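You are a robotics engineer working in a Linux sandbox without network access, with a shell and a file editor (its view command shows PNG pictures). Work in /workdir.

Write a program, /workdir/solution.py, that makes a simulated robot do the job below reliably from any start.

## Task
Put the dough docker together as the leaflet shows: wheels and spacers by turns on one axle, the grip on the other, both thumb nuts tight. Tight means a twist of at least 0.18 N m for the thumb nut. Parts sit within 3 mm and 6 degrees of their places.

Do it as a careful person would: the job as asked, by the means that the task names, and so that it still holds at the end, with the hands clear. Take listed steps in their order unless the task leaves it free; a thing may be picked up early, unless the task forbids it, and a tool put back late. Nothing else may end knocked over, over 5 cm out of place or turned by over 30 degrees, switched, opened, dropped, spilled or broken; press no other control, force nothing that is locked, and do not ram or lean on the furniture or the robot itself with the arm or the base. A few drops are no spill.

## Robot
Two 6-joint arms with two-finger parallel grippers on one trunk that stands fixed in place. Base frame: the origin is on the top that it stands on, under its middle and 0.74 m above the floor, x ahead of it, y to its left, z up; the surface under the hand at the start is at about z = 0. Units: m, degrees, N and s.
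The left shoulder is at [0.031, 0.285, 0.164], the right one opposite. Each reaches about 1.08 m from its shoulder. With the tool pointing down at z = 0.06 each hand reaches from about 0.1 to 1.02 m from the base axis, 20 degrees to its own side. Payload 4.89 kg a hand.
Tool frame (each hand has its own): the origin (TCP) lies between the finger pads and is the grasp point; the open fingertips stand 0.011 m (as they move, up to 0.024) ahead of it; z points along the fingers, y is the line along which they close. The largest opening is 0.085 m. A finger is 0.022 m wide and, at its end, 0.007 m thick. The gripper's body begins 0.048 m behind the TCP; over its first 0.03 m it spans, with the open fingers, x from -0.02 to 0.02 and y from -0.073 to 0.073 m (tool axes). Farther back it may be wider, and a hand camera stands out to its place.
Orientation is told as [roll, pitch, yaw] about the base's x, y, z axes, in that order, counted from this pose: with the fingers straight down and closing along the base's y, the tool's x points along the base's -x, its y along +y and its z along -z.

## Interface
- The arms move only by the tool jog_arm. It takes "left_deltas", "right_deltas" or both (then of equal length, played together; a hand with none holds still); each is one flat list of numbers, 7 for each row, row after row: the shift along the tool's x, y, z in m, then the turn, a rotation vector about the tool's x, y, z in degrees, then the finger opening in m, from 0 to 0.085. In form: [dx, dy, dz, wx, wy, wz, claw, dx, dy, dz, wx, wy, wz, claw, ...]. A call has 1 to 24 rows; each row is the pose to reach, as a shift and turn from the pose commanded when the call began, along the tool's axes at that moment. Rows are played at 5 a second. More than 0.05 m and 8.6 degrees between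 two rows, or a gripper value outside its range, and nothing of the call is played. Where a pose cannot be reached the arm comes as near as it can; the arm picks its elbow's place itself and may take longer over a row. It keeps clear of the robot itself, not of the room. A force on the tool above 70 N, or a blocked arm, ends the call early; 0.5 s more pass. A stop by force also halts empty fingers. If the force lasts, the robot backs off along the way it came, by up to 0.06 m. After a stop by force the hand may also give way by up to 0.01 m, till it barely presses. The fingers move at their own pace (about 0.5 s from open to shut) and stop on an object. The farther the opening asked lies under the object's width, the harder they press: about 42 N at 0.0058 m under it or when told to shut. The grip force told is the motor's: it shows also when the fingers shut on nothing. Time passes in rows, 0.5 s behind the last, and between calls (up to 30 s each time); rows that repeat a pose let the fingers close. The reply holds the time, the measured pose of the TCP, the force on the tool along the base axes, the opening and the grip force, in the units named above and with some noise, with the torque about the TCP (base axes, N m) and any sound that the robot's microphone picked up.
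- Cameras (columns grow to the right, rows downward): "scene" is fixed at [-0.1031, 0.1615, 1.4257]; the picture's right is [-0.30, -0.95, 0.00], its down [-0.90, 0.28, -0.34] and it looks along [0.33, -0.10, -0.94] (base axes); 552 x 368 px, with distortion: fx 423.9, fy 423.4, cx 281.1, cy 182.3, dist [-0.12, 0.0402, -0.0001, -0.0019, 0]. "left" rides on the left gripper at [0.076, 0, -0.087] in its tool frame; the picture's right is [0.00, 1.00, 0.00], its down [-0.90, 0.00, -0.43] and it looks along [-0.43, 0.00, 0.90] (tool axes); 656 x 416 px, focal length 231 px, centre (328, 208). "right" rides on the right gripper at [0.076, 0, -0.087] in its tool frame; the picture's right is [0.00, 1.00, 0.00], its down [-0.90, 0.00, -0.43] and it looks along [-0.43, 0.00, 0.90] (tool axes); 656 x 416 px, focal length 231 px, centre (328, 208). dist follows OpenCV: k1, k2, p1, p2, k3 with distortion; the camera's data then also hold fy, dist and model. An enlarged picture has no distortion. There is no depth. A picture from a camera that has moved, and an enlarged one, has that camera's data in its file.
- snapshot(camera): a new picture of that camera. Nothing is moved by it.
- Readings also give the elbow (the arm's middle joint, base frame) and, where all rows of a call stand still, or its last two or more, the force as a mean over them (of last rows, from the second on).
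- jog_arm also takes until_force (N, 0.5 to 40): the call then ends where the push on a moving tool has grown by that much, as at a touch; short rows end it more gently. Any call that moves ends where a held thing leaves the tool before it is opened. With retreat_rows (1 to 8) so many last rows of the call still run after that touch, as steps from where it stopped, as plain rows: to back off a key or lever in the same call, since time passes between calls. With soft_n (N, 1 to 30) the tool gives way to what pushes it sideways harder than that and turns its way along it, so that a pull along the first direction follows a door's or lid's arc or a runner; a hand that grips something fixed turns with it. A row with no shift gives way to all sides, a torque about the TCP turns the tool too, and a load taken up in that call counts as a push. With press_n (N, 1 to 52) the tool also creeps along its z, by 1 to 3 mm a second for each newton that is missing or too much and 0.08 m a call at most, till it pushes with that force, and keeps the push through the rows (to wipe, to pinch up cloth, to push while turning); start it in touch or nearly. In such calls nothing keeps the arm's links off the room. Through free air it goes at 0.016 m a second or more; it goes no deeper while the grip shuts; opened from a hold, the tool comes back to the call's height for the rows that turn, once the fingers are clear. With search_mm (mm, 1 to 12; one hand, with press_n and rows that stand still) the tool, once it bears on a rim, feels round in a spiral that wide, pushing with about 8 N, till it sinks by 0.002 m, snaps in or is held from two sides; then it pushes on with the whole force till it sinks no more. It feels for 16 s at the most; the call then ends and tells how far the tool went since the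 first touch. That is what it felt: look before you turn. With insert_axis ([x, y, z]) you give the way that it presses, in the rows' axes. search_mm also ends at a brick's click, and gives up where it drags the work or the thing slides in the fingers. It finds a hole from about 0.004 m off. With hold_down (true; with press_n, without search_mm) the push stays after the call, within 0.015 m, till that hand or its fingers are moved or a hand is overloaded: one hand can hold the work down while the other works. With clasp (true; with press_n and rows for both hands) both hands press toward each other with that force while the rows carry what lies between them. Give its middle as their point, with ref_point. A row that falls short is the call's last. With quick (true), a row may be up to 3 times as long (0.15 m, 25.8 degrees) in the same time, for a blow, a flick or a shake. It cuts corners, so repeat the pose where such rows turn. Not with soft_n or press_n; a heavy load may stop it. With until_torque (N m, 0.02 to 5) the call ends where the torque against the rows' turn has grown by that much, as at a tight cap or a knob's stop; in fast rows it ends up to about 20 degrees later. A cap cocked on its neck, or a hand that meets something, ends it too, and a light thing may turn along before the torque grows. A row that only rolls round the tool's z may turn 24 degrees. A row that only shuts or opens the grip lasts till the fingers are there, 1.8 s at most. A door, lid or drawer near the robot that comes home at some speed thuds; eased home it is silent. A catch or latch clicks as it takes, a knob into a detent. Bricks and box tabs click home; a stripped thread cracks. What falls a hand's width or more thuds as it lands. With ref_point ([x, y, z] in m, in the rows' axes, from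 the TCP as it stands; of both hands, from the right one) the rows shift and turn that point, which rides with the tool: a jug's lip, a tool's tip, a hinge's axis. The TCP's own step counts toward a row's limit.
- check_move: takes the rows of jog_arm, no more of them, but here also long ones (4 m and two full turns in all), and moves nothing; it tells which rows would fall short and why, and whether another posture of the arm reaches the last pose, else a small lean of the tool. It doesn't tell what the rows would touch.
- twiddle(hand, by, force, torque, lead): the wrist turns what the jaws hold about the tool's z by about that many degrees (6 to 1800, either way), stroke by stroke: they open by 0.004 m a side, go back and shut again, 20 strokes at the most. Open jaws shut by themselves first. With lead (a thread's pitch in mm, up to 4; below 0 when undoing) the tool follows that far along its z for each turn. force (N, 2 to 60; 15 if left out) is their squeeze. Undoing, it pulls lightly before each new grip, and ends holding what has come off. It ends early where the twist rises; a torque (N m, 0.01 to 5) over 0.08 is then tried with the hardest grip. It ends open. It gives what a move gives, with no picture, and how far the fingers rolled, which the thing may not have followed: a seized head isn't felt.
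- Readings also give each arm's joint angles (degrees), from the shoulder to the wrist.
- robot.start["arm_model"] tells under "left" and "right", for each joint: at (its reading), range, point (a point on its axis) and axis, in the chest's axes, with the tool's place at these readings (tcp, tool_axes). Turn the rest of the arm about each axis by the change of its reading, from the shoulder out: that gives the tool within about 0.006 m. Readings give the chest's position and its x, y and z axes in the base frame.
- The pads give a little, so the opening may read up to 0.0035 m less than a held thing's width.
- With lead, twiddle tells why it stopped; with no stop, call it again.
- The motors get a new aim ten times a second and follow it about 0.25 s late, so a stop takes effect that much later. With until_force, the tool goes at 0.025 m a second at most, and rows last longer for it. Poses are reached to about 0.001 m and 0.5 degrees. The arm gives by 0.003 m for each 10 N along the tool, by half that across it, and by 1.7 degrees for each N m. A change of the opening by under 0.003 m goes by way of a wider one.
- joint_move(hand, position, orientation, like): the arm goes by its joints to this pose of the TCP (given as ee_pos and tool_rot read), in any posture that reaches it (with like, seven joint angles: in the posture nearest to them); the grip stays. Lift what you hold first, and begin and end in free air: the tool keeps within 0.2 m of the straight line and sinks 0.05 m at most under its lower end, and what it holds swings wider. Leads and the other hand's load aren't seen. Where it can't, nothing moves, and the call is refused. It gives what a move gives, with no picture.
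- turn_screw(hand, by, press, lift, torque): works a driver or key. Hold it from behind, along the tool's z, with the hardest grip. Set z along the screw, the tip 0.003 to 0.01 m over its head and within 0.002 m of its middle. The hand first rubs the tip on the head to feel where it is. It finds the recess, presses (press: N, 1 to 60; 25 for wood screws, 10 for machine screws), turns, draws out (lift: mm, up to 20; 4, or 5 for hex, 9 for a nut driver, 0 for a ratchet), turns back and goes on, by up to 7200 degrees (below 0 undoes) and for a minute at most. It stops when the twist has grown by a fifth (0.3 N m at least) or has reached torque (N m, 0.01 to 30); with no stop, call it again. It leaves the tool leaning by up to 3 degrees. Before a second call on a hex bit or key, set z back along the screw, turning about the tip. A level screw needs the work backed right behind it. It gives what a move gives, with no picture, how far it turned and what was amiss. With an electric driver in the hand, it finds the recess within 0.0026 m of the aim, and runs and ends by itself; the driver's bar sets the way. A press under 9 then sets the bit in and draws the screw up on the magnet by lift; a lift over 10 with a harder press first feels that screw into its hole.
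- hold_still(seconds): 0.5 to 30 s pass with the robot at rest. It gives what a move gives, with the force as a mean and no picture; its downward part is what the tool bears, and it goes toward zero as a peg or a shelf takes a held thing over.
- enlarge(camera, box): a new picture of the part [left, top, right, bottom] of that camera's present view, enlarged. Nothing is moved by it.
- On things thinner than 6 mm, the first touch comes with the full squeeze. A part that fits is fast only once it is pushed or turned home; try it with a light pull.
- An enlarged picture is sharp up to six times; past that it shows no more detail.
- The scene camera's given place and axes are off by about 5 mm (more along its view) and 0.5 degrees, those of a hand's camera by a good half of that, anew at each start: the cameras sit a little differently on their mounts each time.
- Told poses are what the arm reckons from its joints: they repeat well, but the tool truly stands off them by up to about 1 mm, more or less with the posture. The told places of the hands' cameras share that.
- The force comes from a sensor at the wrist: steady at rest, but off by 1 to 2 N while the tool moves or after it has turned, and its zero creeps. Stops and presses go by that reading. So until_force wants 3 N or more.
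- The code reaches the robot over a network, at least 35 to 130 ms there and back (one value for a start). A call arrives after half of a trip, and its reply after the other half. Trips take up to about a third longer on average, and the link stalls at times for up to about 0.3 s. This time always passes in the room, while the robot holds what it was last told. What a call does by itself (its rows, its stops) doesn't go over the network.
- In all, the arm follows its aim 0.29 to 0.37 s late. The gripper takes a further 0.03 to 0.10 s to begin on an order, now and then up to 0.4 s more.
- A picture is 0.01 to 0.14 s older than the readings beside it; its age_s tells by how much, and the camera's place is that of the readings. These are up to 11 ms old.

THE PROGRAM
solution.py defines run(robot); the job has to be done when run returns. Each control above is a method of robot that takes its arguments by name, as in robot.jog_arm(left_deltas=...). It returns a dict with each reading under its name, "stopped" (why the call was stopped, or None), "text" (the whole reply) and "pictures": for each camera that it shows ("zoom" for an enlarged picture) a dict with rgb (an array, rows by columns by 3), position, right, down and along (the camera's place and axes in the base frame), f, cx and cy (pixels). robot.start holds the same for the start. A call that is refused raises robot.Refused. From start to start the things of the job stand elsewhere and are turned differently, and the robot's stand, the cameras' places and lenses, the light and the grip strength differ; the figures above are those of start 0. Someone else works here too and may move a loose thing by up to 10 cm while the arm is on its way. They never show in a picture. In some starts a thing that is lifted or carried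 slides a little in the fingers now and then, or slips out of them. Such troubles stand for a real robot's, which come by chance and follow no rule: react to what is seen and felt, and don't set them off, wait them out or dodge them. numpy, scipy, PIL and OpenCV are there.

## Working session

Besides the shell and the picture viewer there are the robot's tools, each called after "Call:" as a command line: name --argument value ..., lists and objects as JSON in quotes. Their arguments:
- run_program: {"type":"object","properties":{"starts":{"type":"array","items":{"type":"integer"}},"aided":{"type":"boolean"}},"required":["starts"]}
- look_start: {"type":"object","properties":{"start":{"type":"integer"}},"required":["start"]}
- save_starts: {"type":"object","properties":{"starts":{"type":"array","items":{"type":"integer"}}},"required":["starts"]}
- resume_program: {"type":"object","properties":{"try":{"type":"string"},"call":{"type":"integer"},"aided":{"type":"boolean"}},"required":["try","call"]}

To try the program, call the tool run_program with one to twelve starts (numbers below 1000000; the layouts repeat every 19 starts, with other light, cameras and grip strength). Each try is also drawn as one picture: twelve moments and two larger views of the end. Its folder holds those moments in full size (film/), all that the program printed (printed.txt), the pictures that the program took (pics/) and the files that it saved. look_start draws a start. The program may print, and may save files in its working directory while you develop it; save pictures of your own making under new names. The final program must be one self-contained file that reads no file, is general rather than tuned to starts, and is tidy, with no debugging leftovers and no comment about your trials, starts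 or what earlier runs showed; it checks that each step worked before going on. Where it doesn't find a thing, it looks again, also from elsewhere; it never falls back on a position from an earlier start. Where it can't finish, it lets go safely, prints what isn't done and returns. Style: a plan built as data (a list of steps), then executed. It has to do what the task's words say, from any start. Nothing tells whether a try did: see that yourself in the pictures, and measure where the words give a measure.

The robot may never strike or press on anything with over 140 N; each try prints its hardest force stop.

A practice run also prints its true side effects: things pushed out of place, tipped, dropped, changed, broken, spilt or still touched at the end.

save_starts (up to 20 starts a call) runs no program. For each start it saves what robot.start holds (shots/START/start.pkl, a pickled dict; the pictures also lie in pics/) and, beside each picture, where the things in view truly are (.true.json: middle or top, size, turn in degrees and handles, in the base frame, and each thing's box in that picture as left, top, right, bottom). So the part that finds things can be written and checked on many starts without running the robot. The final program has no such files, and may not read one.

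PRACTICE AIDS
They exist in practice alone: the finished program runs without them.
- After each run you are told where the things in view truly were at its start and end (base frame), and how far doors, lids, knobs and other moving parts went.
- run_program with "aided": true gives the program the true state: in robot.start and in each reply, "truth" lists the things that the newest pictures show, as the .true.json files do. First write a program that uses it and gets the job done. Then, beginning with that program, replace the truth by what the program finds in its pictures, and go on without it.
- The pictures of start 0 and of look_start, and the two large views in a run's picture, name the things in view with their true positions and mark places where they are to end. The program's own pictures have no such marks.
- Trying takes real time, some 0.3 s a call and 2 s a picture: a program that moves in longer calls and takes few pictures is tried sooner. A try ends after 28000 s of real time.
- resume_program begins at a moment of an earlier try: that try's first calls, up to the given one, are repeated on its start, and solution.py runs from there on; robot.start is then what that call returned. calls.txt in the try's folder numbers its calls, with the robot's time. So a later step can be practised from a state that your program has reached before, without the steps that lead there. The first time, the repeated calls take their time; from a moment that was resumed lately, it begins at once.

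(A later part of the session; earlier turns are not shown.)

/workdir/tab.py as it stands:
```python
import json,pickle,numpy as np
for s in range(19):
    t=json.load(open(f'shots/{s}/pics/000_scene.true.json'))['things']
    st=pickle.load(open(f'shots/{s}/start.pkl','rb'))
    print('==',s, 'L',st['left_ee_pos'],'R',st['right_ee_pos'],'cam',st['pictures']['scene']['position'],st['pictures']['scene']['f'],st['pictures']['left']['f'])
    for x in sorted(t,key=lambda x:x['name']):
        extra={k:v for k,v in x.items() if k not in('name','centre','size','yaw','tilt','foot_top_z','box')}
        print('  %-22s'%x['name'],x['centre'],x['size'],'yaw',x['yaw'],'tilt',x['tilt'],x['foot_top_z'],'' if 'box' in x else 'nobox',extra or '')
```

```bash
cd /workdir; python3 tab.py | tail -n +181
```

```text
== 11 L [0.6355, 0.2464, 0.2963] R [0.5106, -0.2335, 0.2994] cam [ 0.057  -0.1211  1.0712] 366.1 231.3
  docker frame           [0.265, 0.037, 0.063] [0.136, 0.04, 0.125] yaw 171.0 tilt 0 [0.0, 0.125]  
  dough docker leaflet   [0.605, 0.027, 0.133] [0.42, 0.193, 0.265] yaw -89.0 tilt 0 [0.0, 0.265]  
  drying board           [0.361, -0.166, 0.019] [0.2, 0.25, 0.037] yaw -87.0 tilt 0 [0.0, 0.037]  
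  drying board           [0.363, 0.249, 0.006] [0.2, 0.25, 0.012] yaw -91.0 tilt 0 [0.0, 0.012]  
  rack foot              [0.645, 0.45, 0.013] [0.16, 0.16, 0.026] yaw -90.0 tilt 0 [0.0, 0.026]  
  side plate             [0.445, -0.147, 0.027] [0.136, 0.04, 0.005] yaw -87.0 tilt 0 [0.024, 0.029]  
  spacer                 [0.224, -0.108, 0.012] [0.022, 0.021, 0.013] yaw 24.0 tilt 46 [-0.002, 0.026]  
  spacer                 [0.184, -0.035, 0.007] [0.022, 0.021, 0.013] yaw 90.0 tilt 0 [0.0, 0.013]  
  spacer                 [0.193, -0.258, 0.007] [0.022, 0.021, 0.013] yaw -83.0 tilt 0 [0.0, 0.013]  
  spiked wheel           [0.215, 0.34, 0.011] [0.059, 0.059, 0.016] yaw -157.0 tilt 9 [-0.003, 0.024]  
  spiked wheel           [0.191, 0.208, 0.008] [0.059, 0.059, 0.016] yaw 176.0 tilt 0 [0.0, 0.016]  
  spiked wheel           [0.359, 0.379, 0.008] [0.059, 0.059, 0.016] yaw 16.0 tilt 0 [0.0, 0.016]  
  spiked wheel           [0.386, 0.289, 0.02] [0.059, 0.059, 0.016] yaw -147.0 tilt 0 [0.012, 0.028]  
  thumb nut              [0.302, -0.049, 0.008] [0.027, 0.027, 0.016] yaw -123.0 tilt 0 [0.0, 0.016]  
  thumb nut              [0.366, -0.151, 0.02] [0.027, 0.027, 0.016] yaw 33.0 tilt 0 [0.012, 0.028]  
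  wooden grip            [0.317, -0.218, 0.064] [0.03, 0.029, 0.103] yaw 59.0 tilt 0 [0.012, 0.115]  
== 12 L [0.5565, 0.0691, 0.3569] R [0.623, -0.4436, 0.2948] cam [-0.0624  0.0279  1.1071] 347.3 231.3
  docker frame           [0.256, -0.031, 0.063] [0.136, 0.04, 0.125] yaw 93.0 tilt 0 [0.0, 0.125]  
  dough docker leaflet   [0.605, -0.02, 0.133] [0.42, 0.193, 0.265] yaw -90.0 tilt 0 [0.0, 0.265]  
  drying board           [0.353, 0.193, 0.006] [0.2, 0.25, 0.012] yaw -88.0 tilt 0 [0.0, 0.012]  
  drying board           [0.355, -0.23, 0.019] [0.2, 0.25, 0.037] yaw -90.0 tilt 0 [0.0, 0.037]  
  side plate             [0.44, -0.215, 0.027] [0.136, 0.04, 0.005] yaw -90.0 tilt 0 [0.024, 0.029]  
  spacer                 [0.202, -0.181, 0.007] [0.022, 0.021, 0.013] yaw -135.0 tilt 180 [0.0, 0.013]  
  spacer                 [0.233, -0.235, 0.019] [0.022, 0.021, 0.013] yaw 50.0 tilt 0 [0.012, 0.025]  
  spacer                 [0.168, -0.176, 0.007] [0.022, 0.021, 0.013] yaw -69.0 tilt 0 [0.0, 0.013]  
  spiked wheel           [0.268, 0.284, 0.02] [0.059, 0.059, 0.016] yaw 144.0 tilt 0 [0.012, 0.028]  
  spiked wheel           [0.254, 0.1, 0.02] [0.059, 0.059, 0.016] yaw 136.0 tilt 0 [0.012, 0.028]  
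  spiked wheel           [0.427, 0.265, 0.02] [0.059, 0.059, 0.016] yaw 45.0 tilt 0 [0.012, 0.028]  
  spiked wheel           [0.438, 0.098, 0.02] [0.059, 0.059, 0.016] yaw -128.0 tilt 0 [0.012, 0.028]  
  thumb nut              [0.401, -0.109, 0.008] [0.027, 0.027, 0.016] yaw -123.0 tilt 0 [0.0, 0.016]  
  thumb nut              [0.317, -0.229, 0.02] [0.027, 0.027, 0.016] yaw -149.0 tilt 0 [0.012, 0.028]  
  wooden grip            [0.3, -0.292, 0.064] [0.03, 0.029, 0.103] yaw 180.0 tilt 0 [0.012, 0.115]  
== 13 L [0.5602, 0.0292, 0.3277] R [0.617, -0.4155, 0.2599] cam [-0.0802  0.084   1.0803] 301.0 231.3
  docker frame           [0.182, 0.003, 0.063] [0.136, 0.04, 0.125] yaw 171.0 tilt 0 [0.0, 0.125]  
  dough docker leaflet   [0.602, -0.048, 0.133] [0.42, 0.193, 0.265] yaw -90.0 tilt 0 [0.0, 0.265]  
  drying board           [0.36, -0.245, 0.019] [0.2, 0.25, 0.037] yaw -89.0 tilt 0 [0.0, 0.037]  
  drying board           [0.355, 0.19, 0.006] [0.2, 0.25, 0.012] yaw -90.0 tilt 0 [0.0, 0.012]  
  side plate             [0.444, -0.229, 0.027] [0.136, 0.04, 0.005] yaw -89.0 tilt 0 [0.024, 0.029]  
  spacer                 [0.33, -0.066, 0.007] [0.022, 0.021, 0.013] yaw -30.0 tilt 0 [0.0, 0.013]  
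  spacer                 [0.161, -0.182, 0.007] [0.022, 0.021, 0.013] yaw 128.0 tilt 0 [0.0, 0.013]  
  spacer                 [0.199, -0.281, 0.007] [0.022, 0.021, 0.013] yaw 111.0 tilt 0 [0.0, 0.013]  
  spiked wheel           [0.2, 0.283, 0.008] [0.059, 0.059, 0.016] yaw 121.0 tilt 0 [0.0, 0.016]  
  spiked wheel           [0.182, 0.183, 0.008] [0.059, 0.059, 0.016] yaw -64.0 tilt 0 [0.0, 0.016]  
  spiked wheel           [0.376, 0.31, 0.014] [0.059, 0.059, 0.016] yaw 160.0 tilt 20 [-0.008, 0.035] nobox 
  spiked wheel           [0.363, 0.181, 0.02] [0.059, 0.059, 0.016] yaw -21.0 tilt 0 [0.012, 0.028]  
  thumb nut              [0.376, -0.163, 0.02] [0.027, 0.027, 0.016] yaw 65.0 tilt 0 [0.012, 0.028]  
  thumb nut              [0.314, -0.251, 0.02] [0.027, 0.027, 0.016] yaw -26.0 tilt 0 [0.012, 0.028]  
  wooden grip            [0.323, -0.335, 0.064] [0.03, 0.029, 0.103] yaw -125.0 tilt 0 [0.012, 0.115]  
== 14 L [0.541, 0.149, 0.338] R [0.5018, -0.3206, 0.2699] cam [ 0.0023 -0.0398  1.0661] 347.9 231.3
  docker frame           [0.179, 0.036, 0.063] [0.136, 0.04, 0.125] yaw -157.0 tilt 0 [0.0, 0.125]  
  dough docker leaflet   [0.557, 0.044, 0.133] [0.42, 0.193, 0.265] yaw -92.0 tilt 0 [0.0, 0.265]  
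  drying board           [0.305, -0.18, 0.019] [0.2, 0.25, 0.037] yaw -90.0 tilt 0 [0.0, 0.037]  
  drying board           [0.285, 0.246, 0.006] [0.2, 0.25, 0.012] yaw -99.0 tilt 0 [0.0, 0.012]  
  rack foot              [0.595, 0.45, 0.013] [0.16, 0.16, 0.026] yaw -90.0 tilt 0 [0.0, 0.026]  
  side plate             [0.39, -0.165, 0.027] [0.136, 0.04, 0.005] yaw -90.0 tilt 0 [0.024, 0.029]  
  spacer                 [0.094, -0.058, 0.007] [0.022, 0.021, 0.013] yaw 165.0 tilt 0 [0.0, 0.013]  
  spacer                 [0.093, -0.122, 0.007] [0.022, 0.021, 0.013] yaw 176.0 tilt 0 [0.0, 0.013]  
  spacer                 [0.198, -0.224, 0.019] [0.022, 0.021, 0.013] yaw 35.0 tilt 0 [0.012, 0.025]  
  spiked wheel           [0.209, 0.369, 0.016] [0.059, 0.059, 0.016] yaw -128.0 tilt 29 [-0.01, 0.042]  
  spiked wheel           [0.166, 0.224, 0.02] [0.059, 0.059, 0.016] yaw 120.0 tilt 0 [0.012, 0.028]  
  spiked wheel           [0.369, 0.362, 0.01] [0.059, 0.059, 0.016] yaw -79.0 tilt 7 [-0.002, 0.022]  
  spiked wheel           [0.342, 0.187, 0.02] [0.059, 0.059, 0.016] yaw 19.0 tilt 0 [0.012, 0.028]  
  thumb nut              [0.288, -0.089, 0.02] [0.027, 0.027, 0.016] yaw -27.0 tilt 0 [0.012, 0.028]  
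  thumb nut              [0.302, -0.185, 0.02] [0.027, 0.027, 0.016] yaw -134.0 tilt 0 [0.012, 0.028]  
  wooden grip            [0.295, -0.257, 0.064] [0.03, 0.029, 0.103] yaw 26.0 tilt 0 [0.012, 0.115]  
== 15 L [0.601, 0.3038, 0.3113] R [0.5487, -0.1156, 0.2947] cam [-0.0972  0.0135  0.8406] 264.6 231.3
  docker frame           [0.28, 0.126, 0.063] [0.136, 0.04, 0.125] yaw 167.0 tilt 0 [0.0, 0.125]  
  dough docker leaflet   [0.552, 0.095, 0.133] [0.42, 0.193, 0.265] yaw -89.0 tilt 0 [0.0, 0.265]  
  drying board           [0.3, -0.145, 0.019] [0.2, 0.25, 0.037] yaw -95.0 tilt 0 [0.0, 0.037]  
  drying board           [0.305, 0.29, 0.006] [0.2, 0.25, 0.012] yaw -90.0 tilt 0 [0.0, 0.012]  
  rack foot              [0.595, 0.5, 0.013] [0.16, 0.16, 0.026] yaw -90.0 tilt 0 [0.0, 0.026]  
  side plate             [0.386, -0.137, 0.027] [0.136, 0.04, 0.005] yaw -95.0 tilt 0 [0.024, 0.029]  
  spacer                 [0.266, 0.03, 0.007] [0.022, 0.021, 0.013] yaw -95.0 tilt 0 [0.0, 0.013]  
  spacer                 [0.225, -0.101, 0.019] [0.022, 0.021, 0.013] yaw 180.0 tilt 0 [0.012, 0.025]  
  spacer                 [0.236, -0.217, 0.019] [0.022, 0.021, 0.013] yaw 37.0 tilt 0 [0.012, 0.025]  
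  spiked wheel           [0.224, 0.382, 0.02] [0.059, 0.059, 0.016] yaw 25.0 tilt 0 [0.012, 0.028]  
  spiked wheel           [0.249, 0.235, 0.02] [0.059, 0.059, 0.016] yaw 111.0 tilt 0 [0.012, 0.028]  
  spiked wheel           [0.388, 0.323, 0.02] [0.059, 0.059, 0.016] yaw -94.0 tilt 0 [0.012, 0.028]  
  spiked wheel           [0.393, 0.237, 0.02] [0.059, 0.059, 0.016] yaw -86.0 tilt 0 [0.012, 0.028]  
  thumb nut              [0.35, 0.014, 0.008] [0.027, 0.027, 0.016] yaw -137.0 tilt 0 [0.0, 0.016]  
  thumb nut              [0.281, -0.075, 0.02] [0.027, 0.027, 0.016] yaw -65.0 tilt 0 [0.012, 0.028]  
  wooden grip            [0.291, -0.225, 0.064] [0.03, 0.029, 0.103] yaw -140.0 tilt 0 [0.012, 0.115]  
== 16 L [0.4959, 0.3321, 0.3124] R [0.597, -0.1741, 0.3169] cam [0.0075 0.1342 1.0297] 379.7 231.3
  docker frame           [0.377, 0.113, 0.063] [0.136, 0.04, 0.125] yaw 1.0 tilt 0 [0.0, 0.125]  
  dough docker leaflet   [0.606, 0.122, 0.133] [0.42, 0.193, 0.265] yaw -89.0 tilt 0 [0.0, 0.265]  
  drying board           [0.338, 0.34, 0.006] [0.2, 0.25, 0.012] yaw -72.0 tilt 0 [0.0, 0.012]  
  drying board           [0.338, -0.069, 0.019] [0.2, 0.25, 0.037] yaw -97.0 tilt 0 [0.0, 0.037]  
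  rack foot              [0.645, 0.55, 0.013] [0.16, 0.16, 0.026] yaw -90.0 tilt 0 [0.0, 0.026]  
  side plate             [0.424, -0.065, 0.027] [0.136, 0.04, 0.005] yaw -97.0 tilt 0 [0.024, 0.029]  
  spacer                 [0.231, -0.011, 0.019] [0.022, 0.021, 0.013] yaw -176.0 tilt 0 [0.012, 0.025]  
  spacer                 [0.254, -0.057, 0.019] [0.022, 0.021, 0.013] yaw -97.0 tilt 0 [0.012, 0.025]  
  spacer                 [0.226, -0.149, 0.019] [0.022, 0.021, 0.013] yaw 92.0 tilt 0 [0.012, 0.025]  
  spiked wheel           [0.244, 0.392, 0.02] [0.059, 0.059, 0.016] yaw -75.0 tilt 0 [0.012, 0.028]  
  spiked wheel           [0.205, 0.223, 0.008] [0.059, 0.059, 0.016] yaw 73.0 tilt 0 [0.0, 0.016]  
  spiked wheel           [0.342, 0.392, 0.02] [0.059, 0.059, 0.016] yaw -50.0 tilt 0 [0.012, 0.028]  
  spiked wheel           [0.35, 0.268, 0.02] [0.059, 0.059, 0.016] yaw -75.0 tilt 0 [0.012, 0.028]  
  thumb nut              [0.313, 0.032, 0.02] [0.027, 0.027, 0.016] yaw -153.0 tilt 0 [0.012, 0.028]  
  thumb nut              [0.366, -0.061, 0.02] [0.027, 0.027, 0.016] yaw -105.0 tilt 0 [0.012, 0.028]  
  wooden grip            [0.433, -0.243, 0.014] [0.03, 0.029, 0.103] yaw -2.0 tilt 90 [-0.006, 0.035]  
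== 17 L [0.6058, 0.3578, 0.3015] R [0.544, -0.1369, 0.2808] cam [ 0.0732 -0.039   1.0049] 294.1 231.3
  docker frame           [0.233, 0.113, 0.063] [0.136, 0.04, 0.125] yaw -5.0 tilt 0 [0.0, 0.125]  
  dough docker leaflet   [0.6, 0.151, 0.133] [0.42, 0.193, 0.265] yaw -89.0 tilt 0 [0.0, 0.265]  
  drying board           [0.336, -0.1, 0.019] [0.2, 0.25, 0.037] yaw -92.0 tilt 0 [0.0, 0.037]  
  drying board           [0.348, 0.353, 0.006] [0.2, 0.25, 0.012] yaw -89.0 tilt 0 [0.0, 0.012]  
  rack foot              [0.645, 0.55, 0.013] [0.16, 0.16, 0.026] yaw -90.0 tilt 0 [0.0, 0.026]  
  side plate             [0.422, -0.088, 0.027] [0.136, 0.04, 0.005] yaw -92.0 tilt 0 [0.024, 0.029]  
  spacer                 [0.283, -0.044, 0.019] [0.022, 0.021, 0.013] yaw -40.0 tilt 0 [0.012, 0.025]  
  spacer                 [0.251, -0.095, 0.019] [0.022, 0.021, 0.013] yaw -92.0 tilt 0 [0.012, 0.025]  
  spacer                 [0.289, -0.186, 0.019] [0.022, 0.021, 0.013] yaw -106.0 tilt 0 [0.012, 0.025]  
  spiked wheel           [0.272, 0.4, 0.02] [0.059, 0.059, 0.016] yaw -89.0 tilt 0 [0.012, 0.028]  
  spiked wheel           [0.338, 0.239, 0.015] [0.059, 0.059, 0.016] yaw 15.0 tilt 23 [-0.007, 0.036]  
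  spiked wheel           [0.436, 0.389, 0.02] [0.059, 0.059, 0.016] yaw -131.0 tilt 0 [0.012, 0.028]  
  spiked wheel           [0.425, 0.195, 0.008] [0.059, 0.059, 0.016] yaw -176.0 tilt 0 [0.0, 0.016]  
  thumb nut              [0.443, 0.043, 0.008] [0.027, 0.027, 0.016] yaw -37.0 tilt 0 [0.0, 0.016]  
  thumb nut              [0.355, -0.079, 0.02] [0.027, 0.027, 0.016] yaw 113.0 tilt 0 [0.012, 0.028]  
  wooden grip            [0.363, -0.143, 0.064] [0.03, 0.029, 0.103] yaw -91.0 tilt 0 [0.012, 0.115]  
== 18 L [0.5262, 0.3694, 0.2986] R [0.5577, -0.0614, 0.3201] cam [0.0893 0.1357 1.0794] 393.5 231.3
  docker frame           [0.375, 0.16, 0.063] [0.136, 0.04, 0.125] yaw -48.0 tilt 0 [0.0, 0.125]  
  dough docker leaflet   [0.607, 0.13, 0.133] [0.42, 0.193, 0.265] yaw -92.0 tilt 0 [0.0, 0.265]  
  drying board           [0.354, 0.349, 0.006] [0.2, 0.25, 0.012] yaw -93.0 tilt 0 [0.0, 0.012]  
  drying board           [0.355, -0.08, 0.019] [0.2, 0.25, 0.037] yaw -90.0 tilt 0 [0.0, 0.037]  
  rack foot              [0.645, 0.55, 0.013] [0.16, 0.16, 0.026] yaw -90.0 tilt 0 [0.0, 0.026]  
  side plate             [0.44, -0.065, 0.027] [0.136, 0.04, 0.005] yaw -90.0 tilt 0 [0.024, 0.029]  
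  spacer                 [0.259, 0.004, 0.019] [0.022, 0.021, 0.013] yaw -136.0 tilt 0 [0.012, 0.025]  
  spacer                 [0.258, -0.126, 0.019] [0.022, 0.021, 0.013] yaw 14.0 tilt 0 [0.012, 0.025]  
  spacer                 [0.174, -0.194, 0.007] [0.022, 0.021, 0.013] yaw 143.0 tilt 0 [0.0, 0.013]  
  spiked wheel           [0.225, 0.442, 0.016] [0.059, 0.059, 0.016] yaw -71.0 tilt 30 [-0.01, 0.043]  
  spiked wheel           [0.232, 0.311, 0.02] [0.059, 0.059, 0.016] yaw -164.0 tilt 0 [0.012, 0.028]  
  spiked wheel           [0.381, 0.428, 0.02] [0.059, 0.059, 0.016] yaw -131.0 tilt 0 [0.012, 0.028]  
  spiked wheel           [0.371, 0.3, 0.02] [0.059, 0.059, 0.016] yaw -60.0 tilt 0 [0.012, 0.028]  
  thumb nut              [0.288, 0.03, 0.012] [0.027, 0.027, 0.016] yaw -156.0 tilt 61 [-0.006, 0.031]  
  thumb nut              [0.33, -0.024, 0.02] [0.027, 0.027, 0.016] yaw -62.0 tilt 0 [0.012, 0.028]  
  wooden grip            [0.394, -0.175, 0.064] [0.03, 0.029, 0.103] yaw 133.0 tilt 0 [0.012, 0.115]  
```

```bash
cd /workdir; mkdir -p tmp; cat > mont.py <<'E'
import sys,cv2,numpy as np
def mont(files,cols,out,scale=1.0):
    ims=[cv2.imread(f) for f in files]
    ims=[cv2.resize(i,None,fx=scale,fy=scale,interpolation=cv2.INTER_AREA if scale<1 else cv2.INTER_CUBIC) for i in ims]
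    h=max(i.shape[0] for i in ims); w=max(i.shape[1] for i in ims)
    rows=(len(ims)+cols-1)//cols
    M=np.zeros((rows*h,cols*w,3),np.uint8)
    for k,i in enumerate(ims):
        M[k//cols*h:k//cols*h+i.shape[0],k%cols*w:k%cols*w+i.shape[1]]=i
        cv2.putText(M,files[k][-34:],(k%cols*w+3,k//cols*h+14),0,0.45,(0,255,255),1)
    cv2.imwrite(out,M)
if __name__=='__main__':
    mont(sys.argv[4:],int(sys.argv[1]),sys.argv[3],float(sys.argv[2]))
E
python3 mont.py 3 1 tmp/m1.png shots/{0,1,2,3,4,5,6,7,8}/pics/000_scene.png; python3 mont.py 3 1 tmp/m2.png shots/{9,10,11,12,13,14,15,16,17}/pics/000_scene.png
```

```text
(no output)
```

View /workdir/tmp/m1.png

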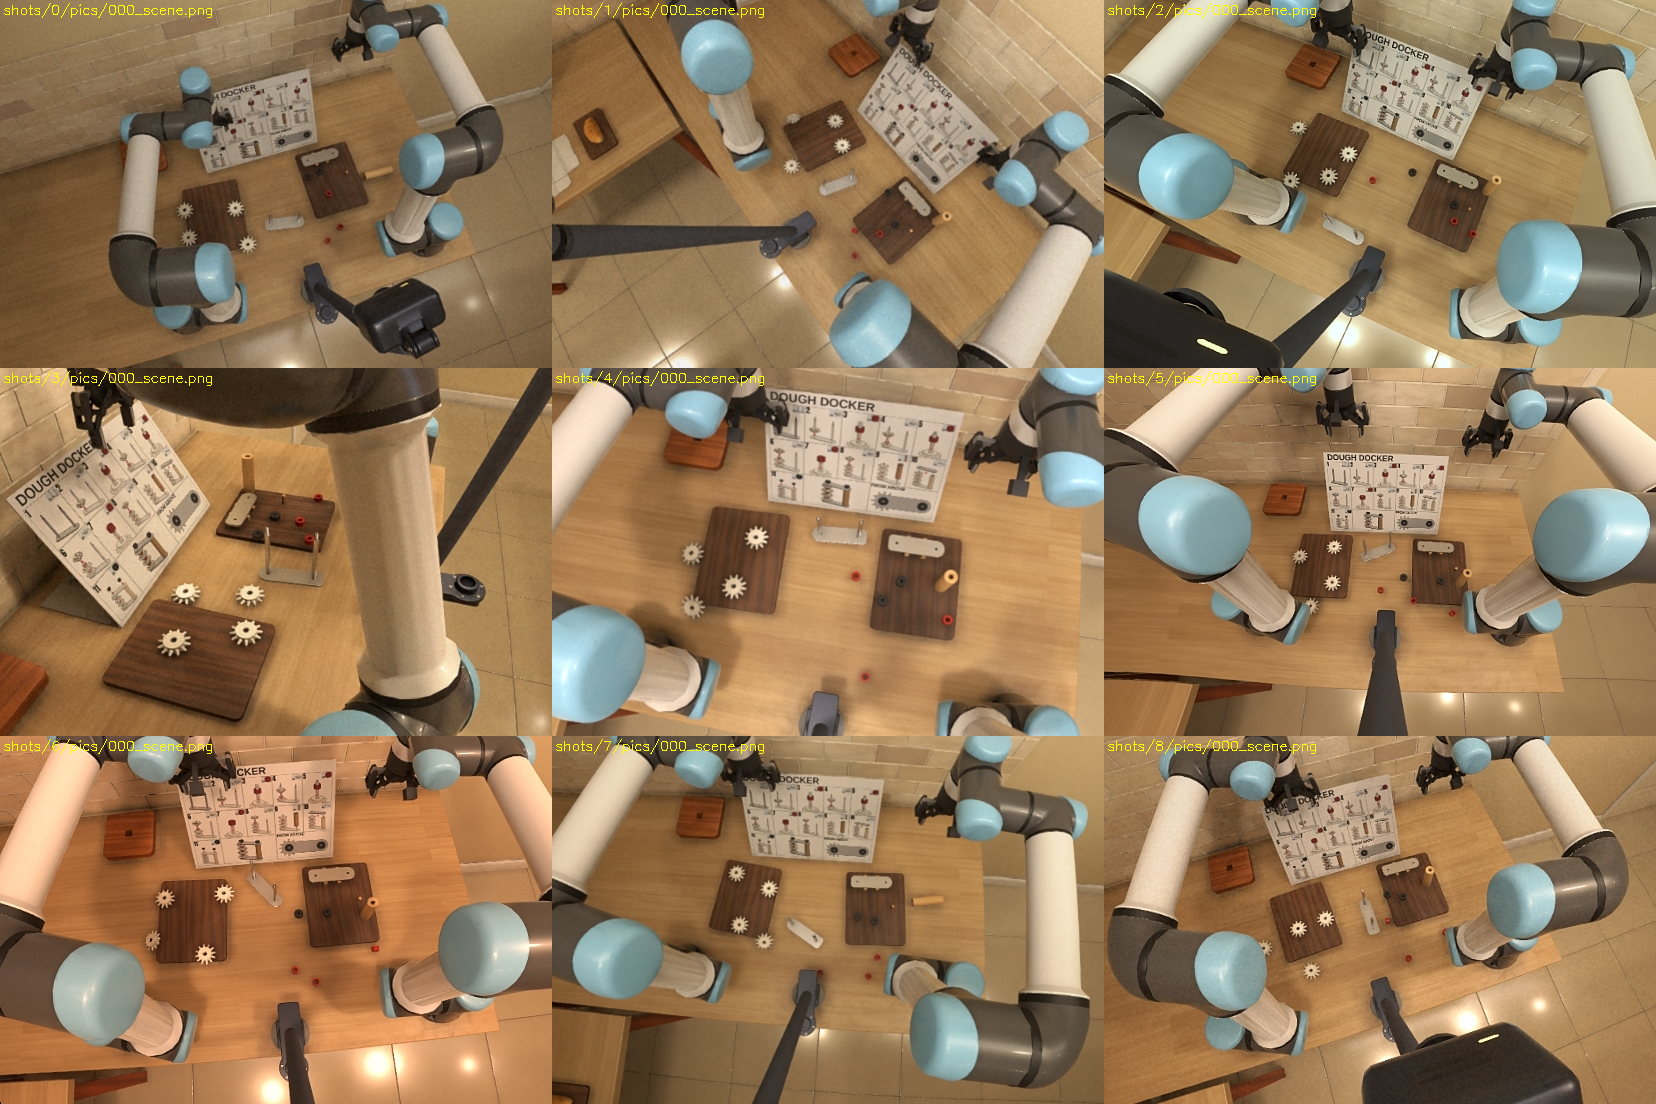

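View /workdir/tmp/m2.png

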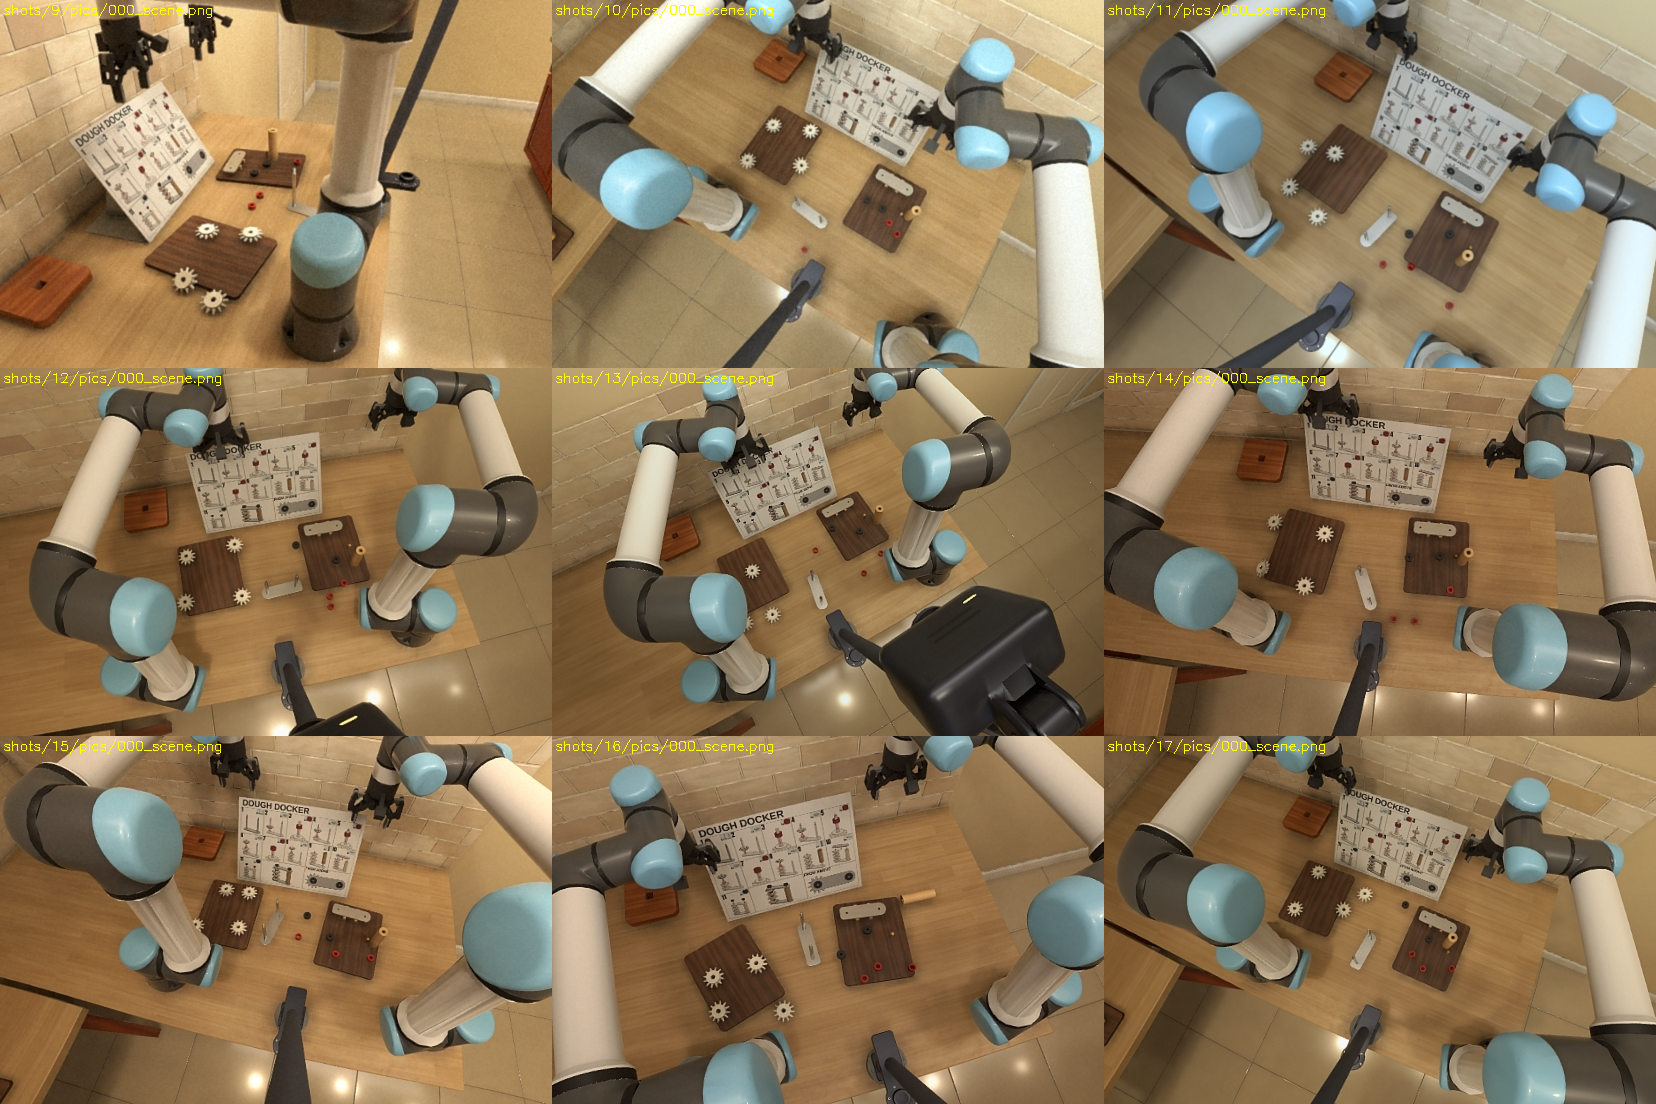

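```bash
cd /workdir; cat > base.py <<'E'
import numpy as np, cv2, pickle
from scipy.spatial.transform import Rotation as Rot
DOWN = np.diag([-1.0, 1.0, -1.0])
def rot_of(rpy): return Rot.from_euler('xyz', rpy, degrees=True).as_matrix() @ DOWN
def rpy_of(R): return Rot.from_matrix(R @ DOWN).as_euler('xyz', degrees=True)
class Bot:
    def __init__(s, robot):
        s.r = robot; s.last = robot.start
        s.claw = {h: 0.085 for h in ('left','right')}
    def pose(s, h):
        return np.array(s.last[h+'_ee_pos']), rot_of(s.last[h+'_tool_rot'])
    def rows(s, h, p, R, claw, step=0.04, turn=8.0):
        p0, R0 = s.pose(h)
        d = R0.T @ (np.array(p)-p0); w = Rot.from_matrix(R0.T @ R).as_rotvec(degrees=True)
        n = int(max(1, np.ceil(np.linalg.norm(d)/step), np.ceil(np.linalg.norm(w)/turn)))
        return [[*(d*k/n), *(w*k/n), claw] for k in range(1, n+1)]
    def move(s, h, p, R, claw=None, step=0.04, **kw):
        if claw is not None: s.claw[h] = claw
        while True:
            rows = s.rows(h, p, R, s.claw[h], step)
            s.last = s.r.jog_arm(**{h+'_deltas': [float(x) for r in rows[:24] for x in r]}, **kw)
            if len(rows) <= 24 or s.last['stopped']: return s.last
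E
cat base.py > solution.py; cat >> solution.py <<'E'
def run(robot):
    b = Bot(robot)
    print([m for m in dir(robot) if not m.startswith('_')])
    r = b.move('left', [0.36,0.03,0.33], rot_of([0,-25,0]))
    print(r['text']); print(r.keys(), r['pictures'].keys())
    r = robot.snapshot(camera='left'); print(r['text'], r.keys())
    r = robot.enlarge(camera='left', box=[128,60,528,380]); print(r['text']); print({k:(v if k!='rgb' else v.shape) for k,v in r['pictures']['zoom'].items()})
    for box in ([190,80,330,220],[326,80,466,220],[170,200,330,340],[326,200,486,340]):
        r = robot.enlarge(camera='left', box=box); print({k:(v if k!='rgb' else v.shape) for k,v in r['pictures']['zoom'].items()})
    r = b.move('left', [0.29,0.03,0.17], rot_of([0,0,0]))
    print(r['text'])
    r = robot.enlarge(camera='left', box=[200,80,456,300])
    r = b.move('left', [0.33,0.25,0.17], rot_of([0,0,0]))
    r = b.move('right', [0.40,-0.16,0.17], rot_of([0,0,0]))
    r = robot.enlarge(camera='right', box=[200,80,456,300])
    r = robot.enlarge(camera='scene', box=[195,65,325,175])
E
```

```text
(no output)
```

Call:
run_program --starts '[0]' --aided true

```text
start 0: the program ran to its end; ended at 9 s after 13 calls; force stops 0; side effects: none; picture: runs/003_start0/film.png
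truly, at the start (base frame, m): docker frame middle [0.251, 0.029, 0.063], turned -100.0 degrees; spiked wheel middle [0.293, 0.357, 0.02], turned 64.0 degrees; spacer middle [0.179, -0.15, 0.007], turned -137.0 degrees; spiked wheel middle [0.211, 0.171, 0.02], turned 73.0 degrees; spacer middle [0.3, -0.148, 0.019], turned 77.0 degrees; spiked wheel middle [0.39, 0.348, 0.02], turned -158.0 degrees; spacer middle [0.146, -0.092, 0.007], turned 116.0 degrees; spiked wheel middle [0.346, 0.178, 0.02], turned 6.0 degrees; wooden grip middle [0.326, -0.348, 0.014], turned -1.0 degrees; side plate middle [0.44, -0.165, 0.027], turned -90.0 degrees; thumb nut middle [0.382, -0.098, 0.02], turned -129.0 degrees; thumb nut middle [0.389, -0.145, 0.02], turned -78.0 degrees; dough docker leaflet middle [0.605, 0.03, 0.133], turned -90.0 degrees; drying board middle [0.339, 0.255, 0.006], turned -94.0 degrees; rack foot middle [0.645, 0.45, 0.013], turned -90.0 degrees; drying board middle [0.355, -0.18, 0.019], turned -90.0 degrees
truly, at the end (base frame, m): docker frame middle [0.251, 0.029, 0.063], turned -100.0 degrees; spiked wheel middle [0.293, 0.357, 0.02], turned 64.0 degrees; spacer middle [0.179, -0.15, 0.007], turned -137.0 degrees; spiked wheel middle [0.211, 0.171, 0.02], turned 73.0 degrees; spacer middle [0.3, -0.148, 0.019], turned 77.0 degrees; spiked wheel middle [0.39, 0.348, 0.02], turned -158.0 degrees; spacer middle [0.146, -0.092, 0.007], turned 116.0 degrees; spiked wheel middle [0.346, 0.178, 0.02], turned 6.0 degrees; wooden grip middle [0.326, -0.348, 0.014], turned -1.0 degrees; side plate middle [0.44, -0.165, 0.027], turned -90.0 degrees; thumb nut middle [0.382, -0.098, 0.02], turned -129.0 degrees; thumb nut middle [0.389, -0.145, 0.02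], turned -78.0 degrees; drying board middle [0.339, 0.255, 0.006], turned -94.0 degrees; drying board middle [0.355, -0.18, 0.019], turned -90.0 degrees; dough docker leaflet middle [0.605, 0.03, 0.133], turned -90.0 degrees; rack foot middle [0.645, 0.45, 0.013], turned -90.0 degrees
t_tool_rot', 'left_ft_force', 'left_ft_torque', 'left_opening', 'left_grasp_force', 'left_joint angles', 'left_elbow', 'right_ee_pos', 'right_tool_rot', 'right_ft_force', 'right_ft_torque', 'right_opening', 'right_grasp_force', 'right_joint angles', 'right_elbow', "left joints allow a turn about the tool's z of", 'chest position', 'chest axes', 'truth', 'pictures']) dict_keys([])
taken dict_keys(['stopped', 'text', 'taken', 'truth', 'pictures'])
1.30 times; it has an f, cx and cy of its own
{'position': array([0.254 , 0.0289, 0.3753]), 'right': array([ 0.0029,  1.    , -0.0038]), 'down': array([0.637 , 0.0011, 0.7708]), 'along': array([ 0.7708, -0.0046, -0.637 ]), 'f': 300.7, 'cx': 328.0, 'cy': 192.4, 'age_s': 0.046, 'rgb': (416, 656, 3)}
{'position': array([0.2541, 0.0289, 0.3753]), 'right': array([ 0.003 ,  1.    , -0.0039]), 'down': array([0.6374, 0.0011, 0.7705]), 'along': array([ 0.7705, -0.0048, -0.6374]), 'f': 687.3, 'cx': 530.1, 'cy': 380.3, 'age_s': 0.029, 'rgb': (416, 656, 3)}
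{'position': array([0.2541, 0.029 , 0.3754]), 'right': array([ 0.0031,  1.    , -0.004 ]), 'down': array([0.6376, 0.0011, 0.7704]), 'along': array([ 0.7704, -0.0049, -0.6376]), 'f': 687.3, 'cx': 125.9, 'cy': 380.3, 'age_s': 0.025, 'rgb': (416, 656, 3)}
{'position': array([0.2541, 0.029 , 0.3754]), 'right': array([ 0.0032,  1.    , -0.004 ]), 'down': array([0.6377, 0.0011, 0.7703]), 'along': array([ 0.7703, -0.005 , -0.6377]), 'f': 687.3, 'cx': 559.8, 'cy': 23.8, 'age_s': 0.021, 'rgb': (416, 656, 3)}
{'position': array([0.2542, 0.029 , 0.3754]), 'right': array([ 0.0032,  1.    , -0.0041]), 'down': array([0.6377, 0.0011, 0.7702]), 'along': array([ 0.7702, -0.0051, -0.6377]), 'f': 687.3, 'cx': 96.2, 'cy': 23.8, 'age_s': 0.044, 'rgb': (416, 656, 3)}
clock: 4.4
left_ee_pos: [0.2899, 0.0301, 0.1697]
left_tool_rot: [0.1, 0.1, 0.2]
left_ft_force: [0.3, -1.5, 0.0]
left_ft_torque: [0.18, 0.07, 0.0]
left_opening: 0.0852
left_grasp_force: 0.1
left_joint angles: [42.2, -2.3, 0.0, 119.1, 116.7, 90.0, 42.4]
left_elbow: [0.0431, 0.426, 0.589]
right_ee_pos: [0.6387, -0.318, 0.3101]
right_tool_rot: [0.0, 0.0, 0.1]
right_ft_force: [-0.2, 0.0, -0.6]
right_ft_torque: [-0.01, -0.03, 0.0]
right_opening: 0.0852
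right_grasp_force: 0.0
right_joint angles: [-3.2, 11.0, 0.0, 83.2, 94.2, 90.0, -3.3]
right_elbow: [0.1411, -0.418, 0.5811]
left joints allow a turn about the tool's z of: [210.0, -130.0]
chest position: [-0.0001, -0.0, 0.1639]
chest axes: [[1.0, 0.0, 0.0], [0.0, 1.0, 0.0], [0.0, 0.0, 1.0]]
```

```bash
cd /workdir; ls runs/003_start0 runs/003_start0/pics; head -30 runs/003_start0/printed.txt; cat runs/003_start0/calls.txt | cut -c1-200; python3 - <<'E'
import cv2,numpy as np,glob
fs=sorted(glob.glob('runs/003_start0/pics/*zoom*.png'));print(fs)
ims=[cv2.rotate(cv2.imread(f),cv2.ROTATE_180) for f in fs[1:5]]
cv2.imwrite('tmp/leaf.png',np.vstack([np.hstack([ims[3],ims[2]]),np.hstack([ims[1],ims[0]])]))
E
```

```text
runs/003_start0:
calls.txt
film
film.png
pics
printed.txt
solution.py

runs/003_start0/pics:
000_left.json
000_left.png
000_right.json
000_right.png
000_scene.json
000_scene.png
002_left.json
002_left.png
003_zoom.json
003_zoom.png
004_zoom.json
004_zoom.png
005_zoom.json
005_zoom.png
006_zoom.json
006_zoom.png
007_zoom.json
007_zoom.png
009_zoom.json
009_zoom.png
013_zoom.json
013_zoom.png
014_zoom.json
014_zoom.png
['Refused', 'start']
clock: 1.9
left_ee_pos: [0.3594, 0.0297, 0.3301]
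left_tool_rot: [-0.1, -25.1, -0.1]
left_ft_force: [1.9, -1.3, -0.9]
left_ft_torque: [0.14, 0.24, 0.04]
left_opening: 0.0852
left_grasp_force: 0.1
left_joint angles: [45.4, -8.9, 0.0, 108.6, 118.0, 107.5, 42.4]
left_elbow: [0.009, 0.4619, 0.584]
right_ee_pos: [0.6387, -0.318, 0.31]
right_tool_rot: [0.0, 0.0, 0.1]
right_ft_force: [0.0, 0.1, 0.0]
right_ft_torque: [-0.01, -0.01, 0.0]
right_opening: 0.0852
right_grasp_force: 0.1
right_joint angles: [-3.2, 11.0, 0.0, 83.2, 94.2, 90.0, -3.3]
right_elbow: [0.142, -0.4179, 0.581]
left joints allow a turn about the tool's z of: [210.0, -130.0]
chest position: [-0.0001, -0.0, 0.1639]
chest axes: [[1.0, 0.0, 0.0], [0.0, 1.0, 0.0], [0.0, 0.0, 1.0]]
dict_keys(['stopped', 'text', 'clock', 'left_ee_pos', 'left_tool_rot', 'left_ft_force', 'left_ft_torque', 'left_opening', 'left_grasp_force', 'left_joint angles', 'left_elbow', 'right_ee_pos', 'right_tool_rot', 'right_ft_force', 'right_ft_torque', 'right_opening', 'right_grasp_force', 'right_joint angles', 'right_elbow', "left joints allow a turn about the tool's z of", 'chest position', 'chest axes', 'truth', 'pictures']) dict_keys([])
taken dict_keys(['stopped', 'text', 'taken', 'truth', 'pictures'])
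1.30 times; it has an f, cx and cy of its own
{'position': array([0.254 , 0.0289, 0.3753]), 'right': array([ 0.0029,  1.    , -0.0038]), 'down': array([0.637 , 0.0011, 0.7708]), 'along': array([ 0.7708, -0.0046, -0.637 ]), 'f': 300.7, 'cx': 328.0, 'cy': 192.4, 'age_s': 0.046, 'rgb': (416, 656, 3)}
{'position': array([0.2541, 0.0289, 0.3753]), 'right': array([ 0.003 ,  1.    , -0.0039]), 'down': array([0.6374, 0.0011, 0.7705]), 'along': array([ 0.7705, -0.0048, -0.6374]), 'f': 687.3, 'cx': 530.1, 'cy': 380.3, 'age_s': 0.029, 'rgb': (416, 656, 3)}
{'position': array([0.2541, 0.029 , 0.3754]), 'right': array([ 0.0031,  1.    , -0.004 ]), 'down': array([0.6376, 0.0011, 0.7704]), 'along': array([ 0.7704, -0.0049, -0.6376]), 'f': 687.3, 'cx': 125.9, 'cy': 380.3, 'age_s': 0.025, 'rgb': (416, 656, 3)}
{'position': array([0.2541, 0.029 , 0.3754]), 'right': array([ 0.0032,  1.    , -0.004 ]), 'down': array([0.6377, 0.0011, 0.7703]), 'along': array([ 0.7703, -0.005 , -0.6377]), 'f': 687.3, 'cx': 559.8, 'cy': 23.8, 'age_s': 0.021, 'rgb': (416, 656, 3)}
{'position': array([0.2542, 0.029 , 0.3754]), 'right': array([ 0.0032,  1.    , -0.0041]), 'down': array([0.6377, 0.0011, 0.7702]), 'along': array([ 0.7702, -0.0051, -0.6377]), 'f': 687.3, 'cx': 96.2, 'cy': 23.8, 'age_s': 0.044, 'rgb': (416, 656, 3)}
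clock: 4.4
1 1.9 s jog_arm
2 2.0 s snapshot
3 2.1 s enlarge
4 2.3 s enlarge
5 2.4 s enlarge
6 2.5 s enlarge
7 2.7 s enlarge
8 4.4 s jog_arm
9 4.6 s enlarge
10 6.5 s jog_arm
11 8.8 s jog_arm
12 8.9 s enlarge
13 9.0 s enlarge
['runs/003_start0/pics/003_zoom.png', 'runs/003_start0/pics/004_zoom.png', 'runs/003_start0/pics/005_zoom.png', 'runs/003_start0/pics/006_zoom.png', 'runs/003_start0/pics/007_zoom.png', 'runs/003_start0/pics/009_zoom.png', 'runs/003_start0/pics/013_zoom.png', 'runs/003_start0/pics/014_zoom.png']
```

View /workdir/tmp/leaf.png

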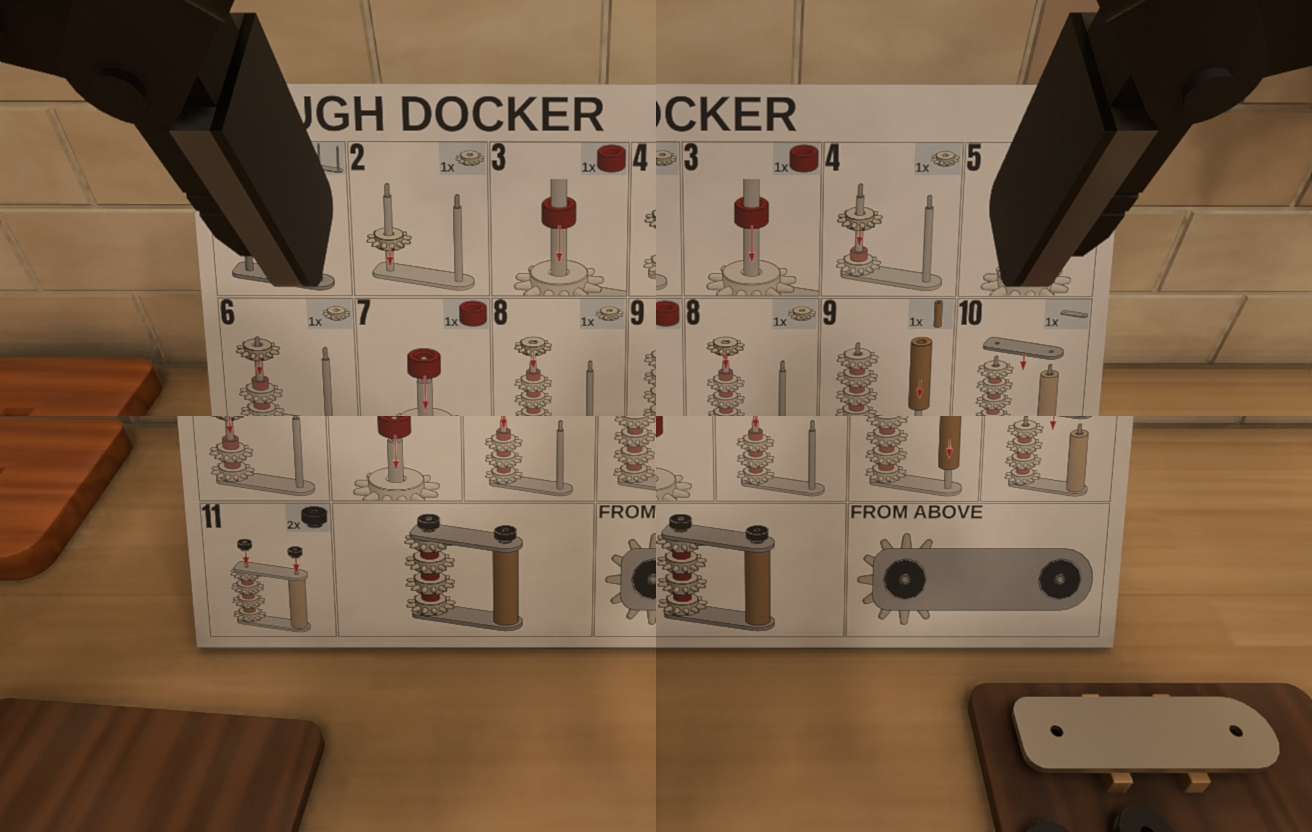

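```bash
cd /workdir; python3 mont.py 2 1 tmp/m1.png runs/003_start0/pics/{009,013,014,003}_zoom.png
```

```text
(no output)
```

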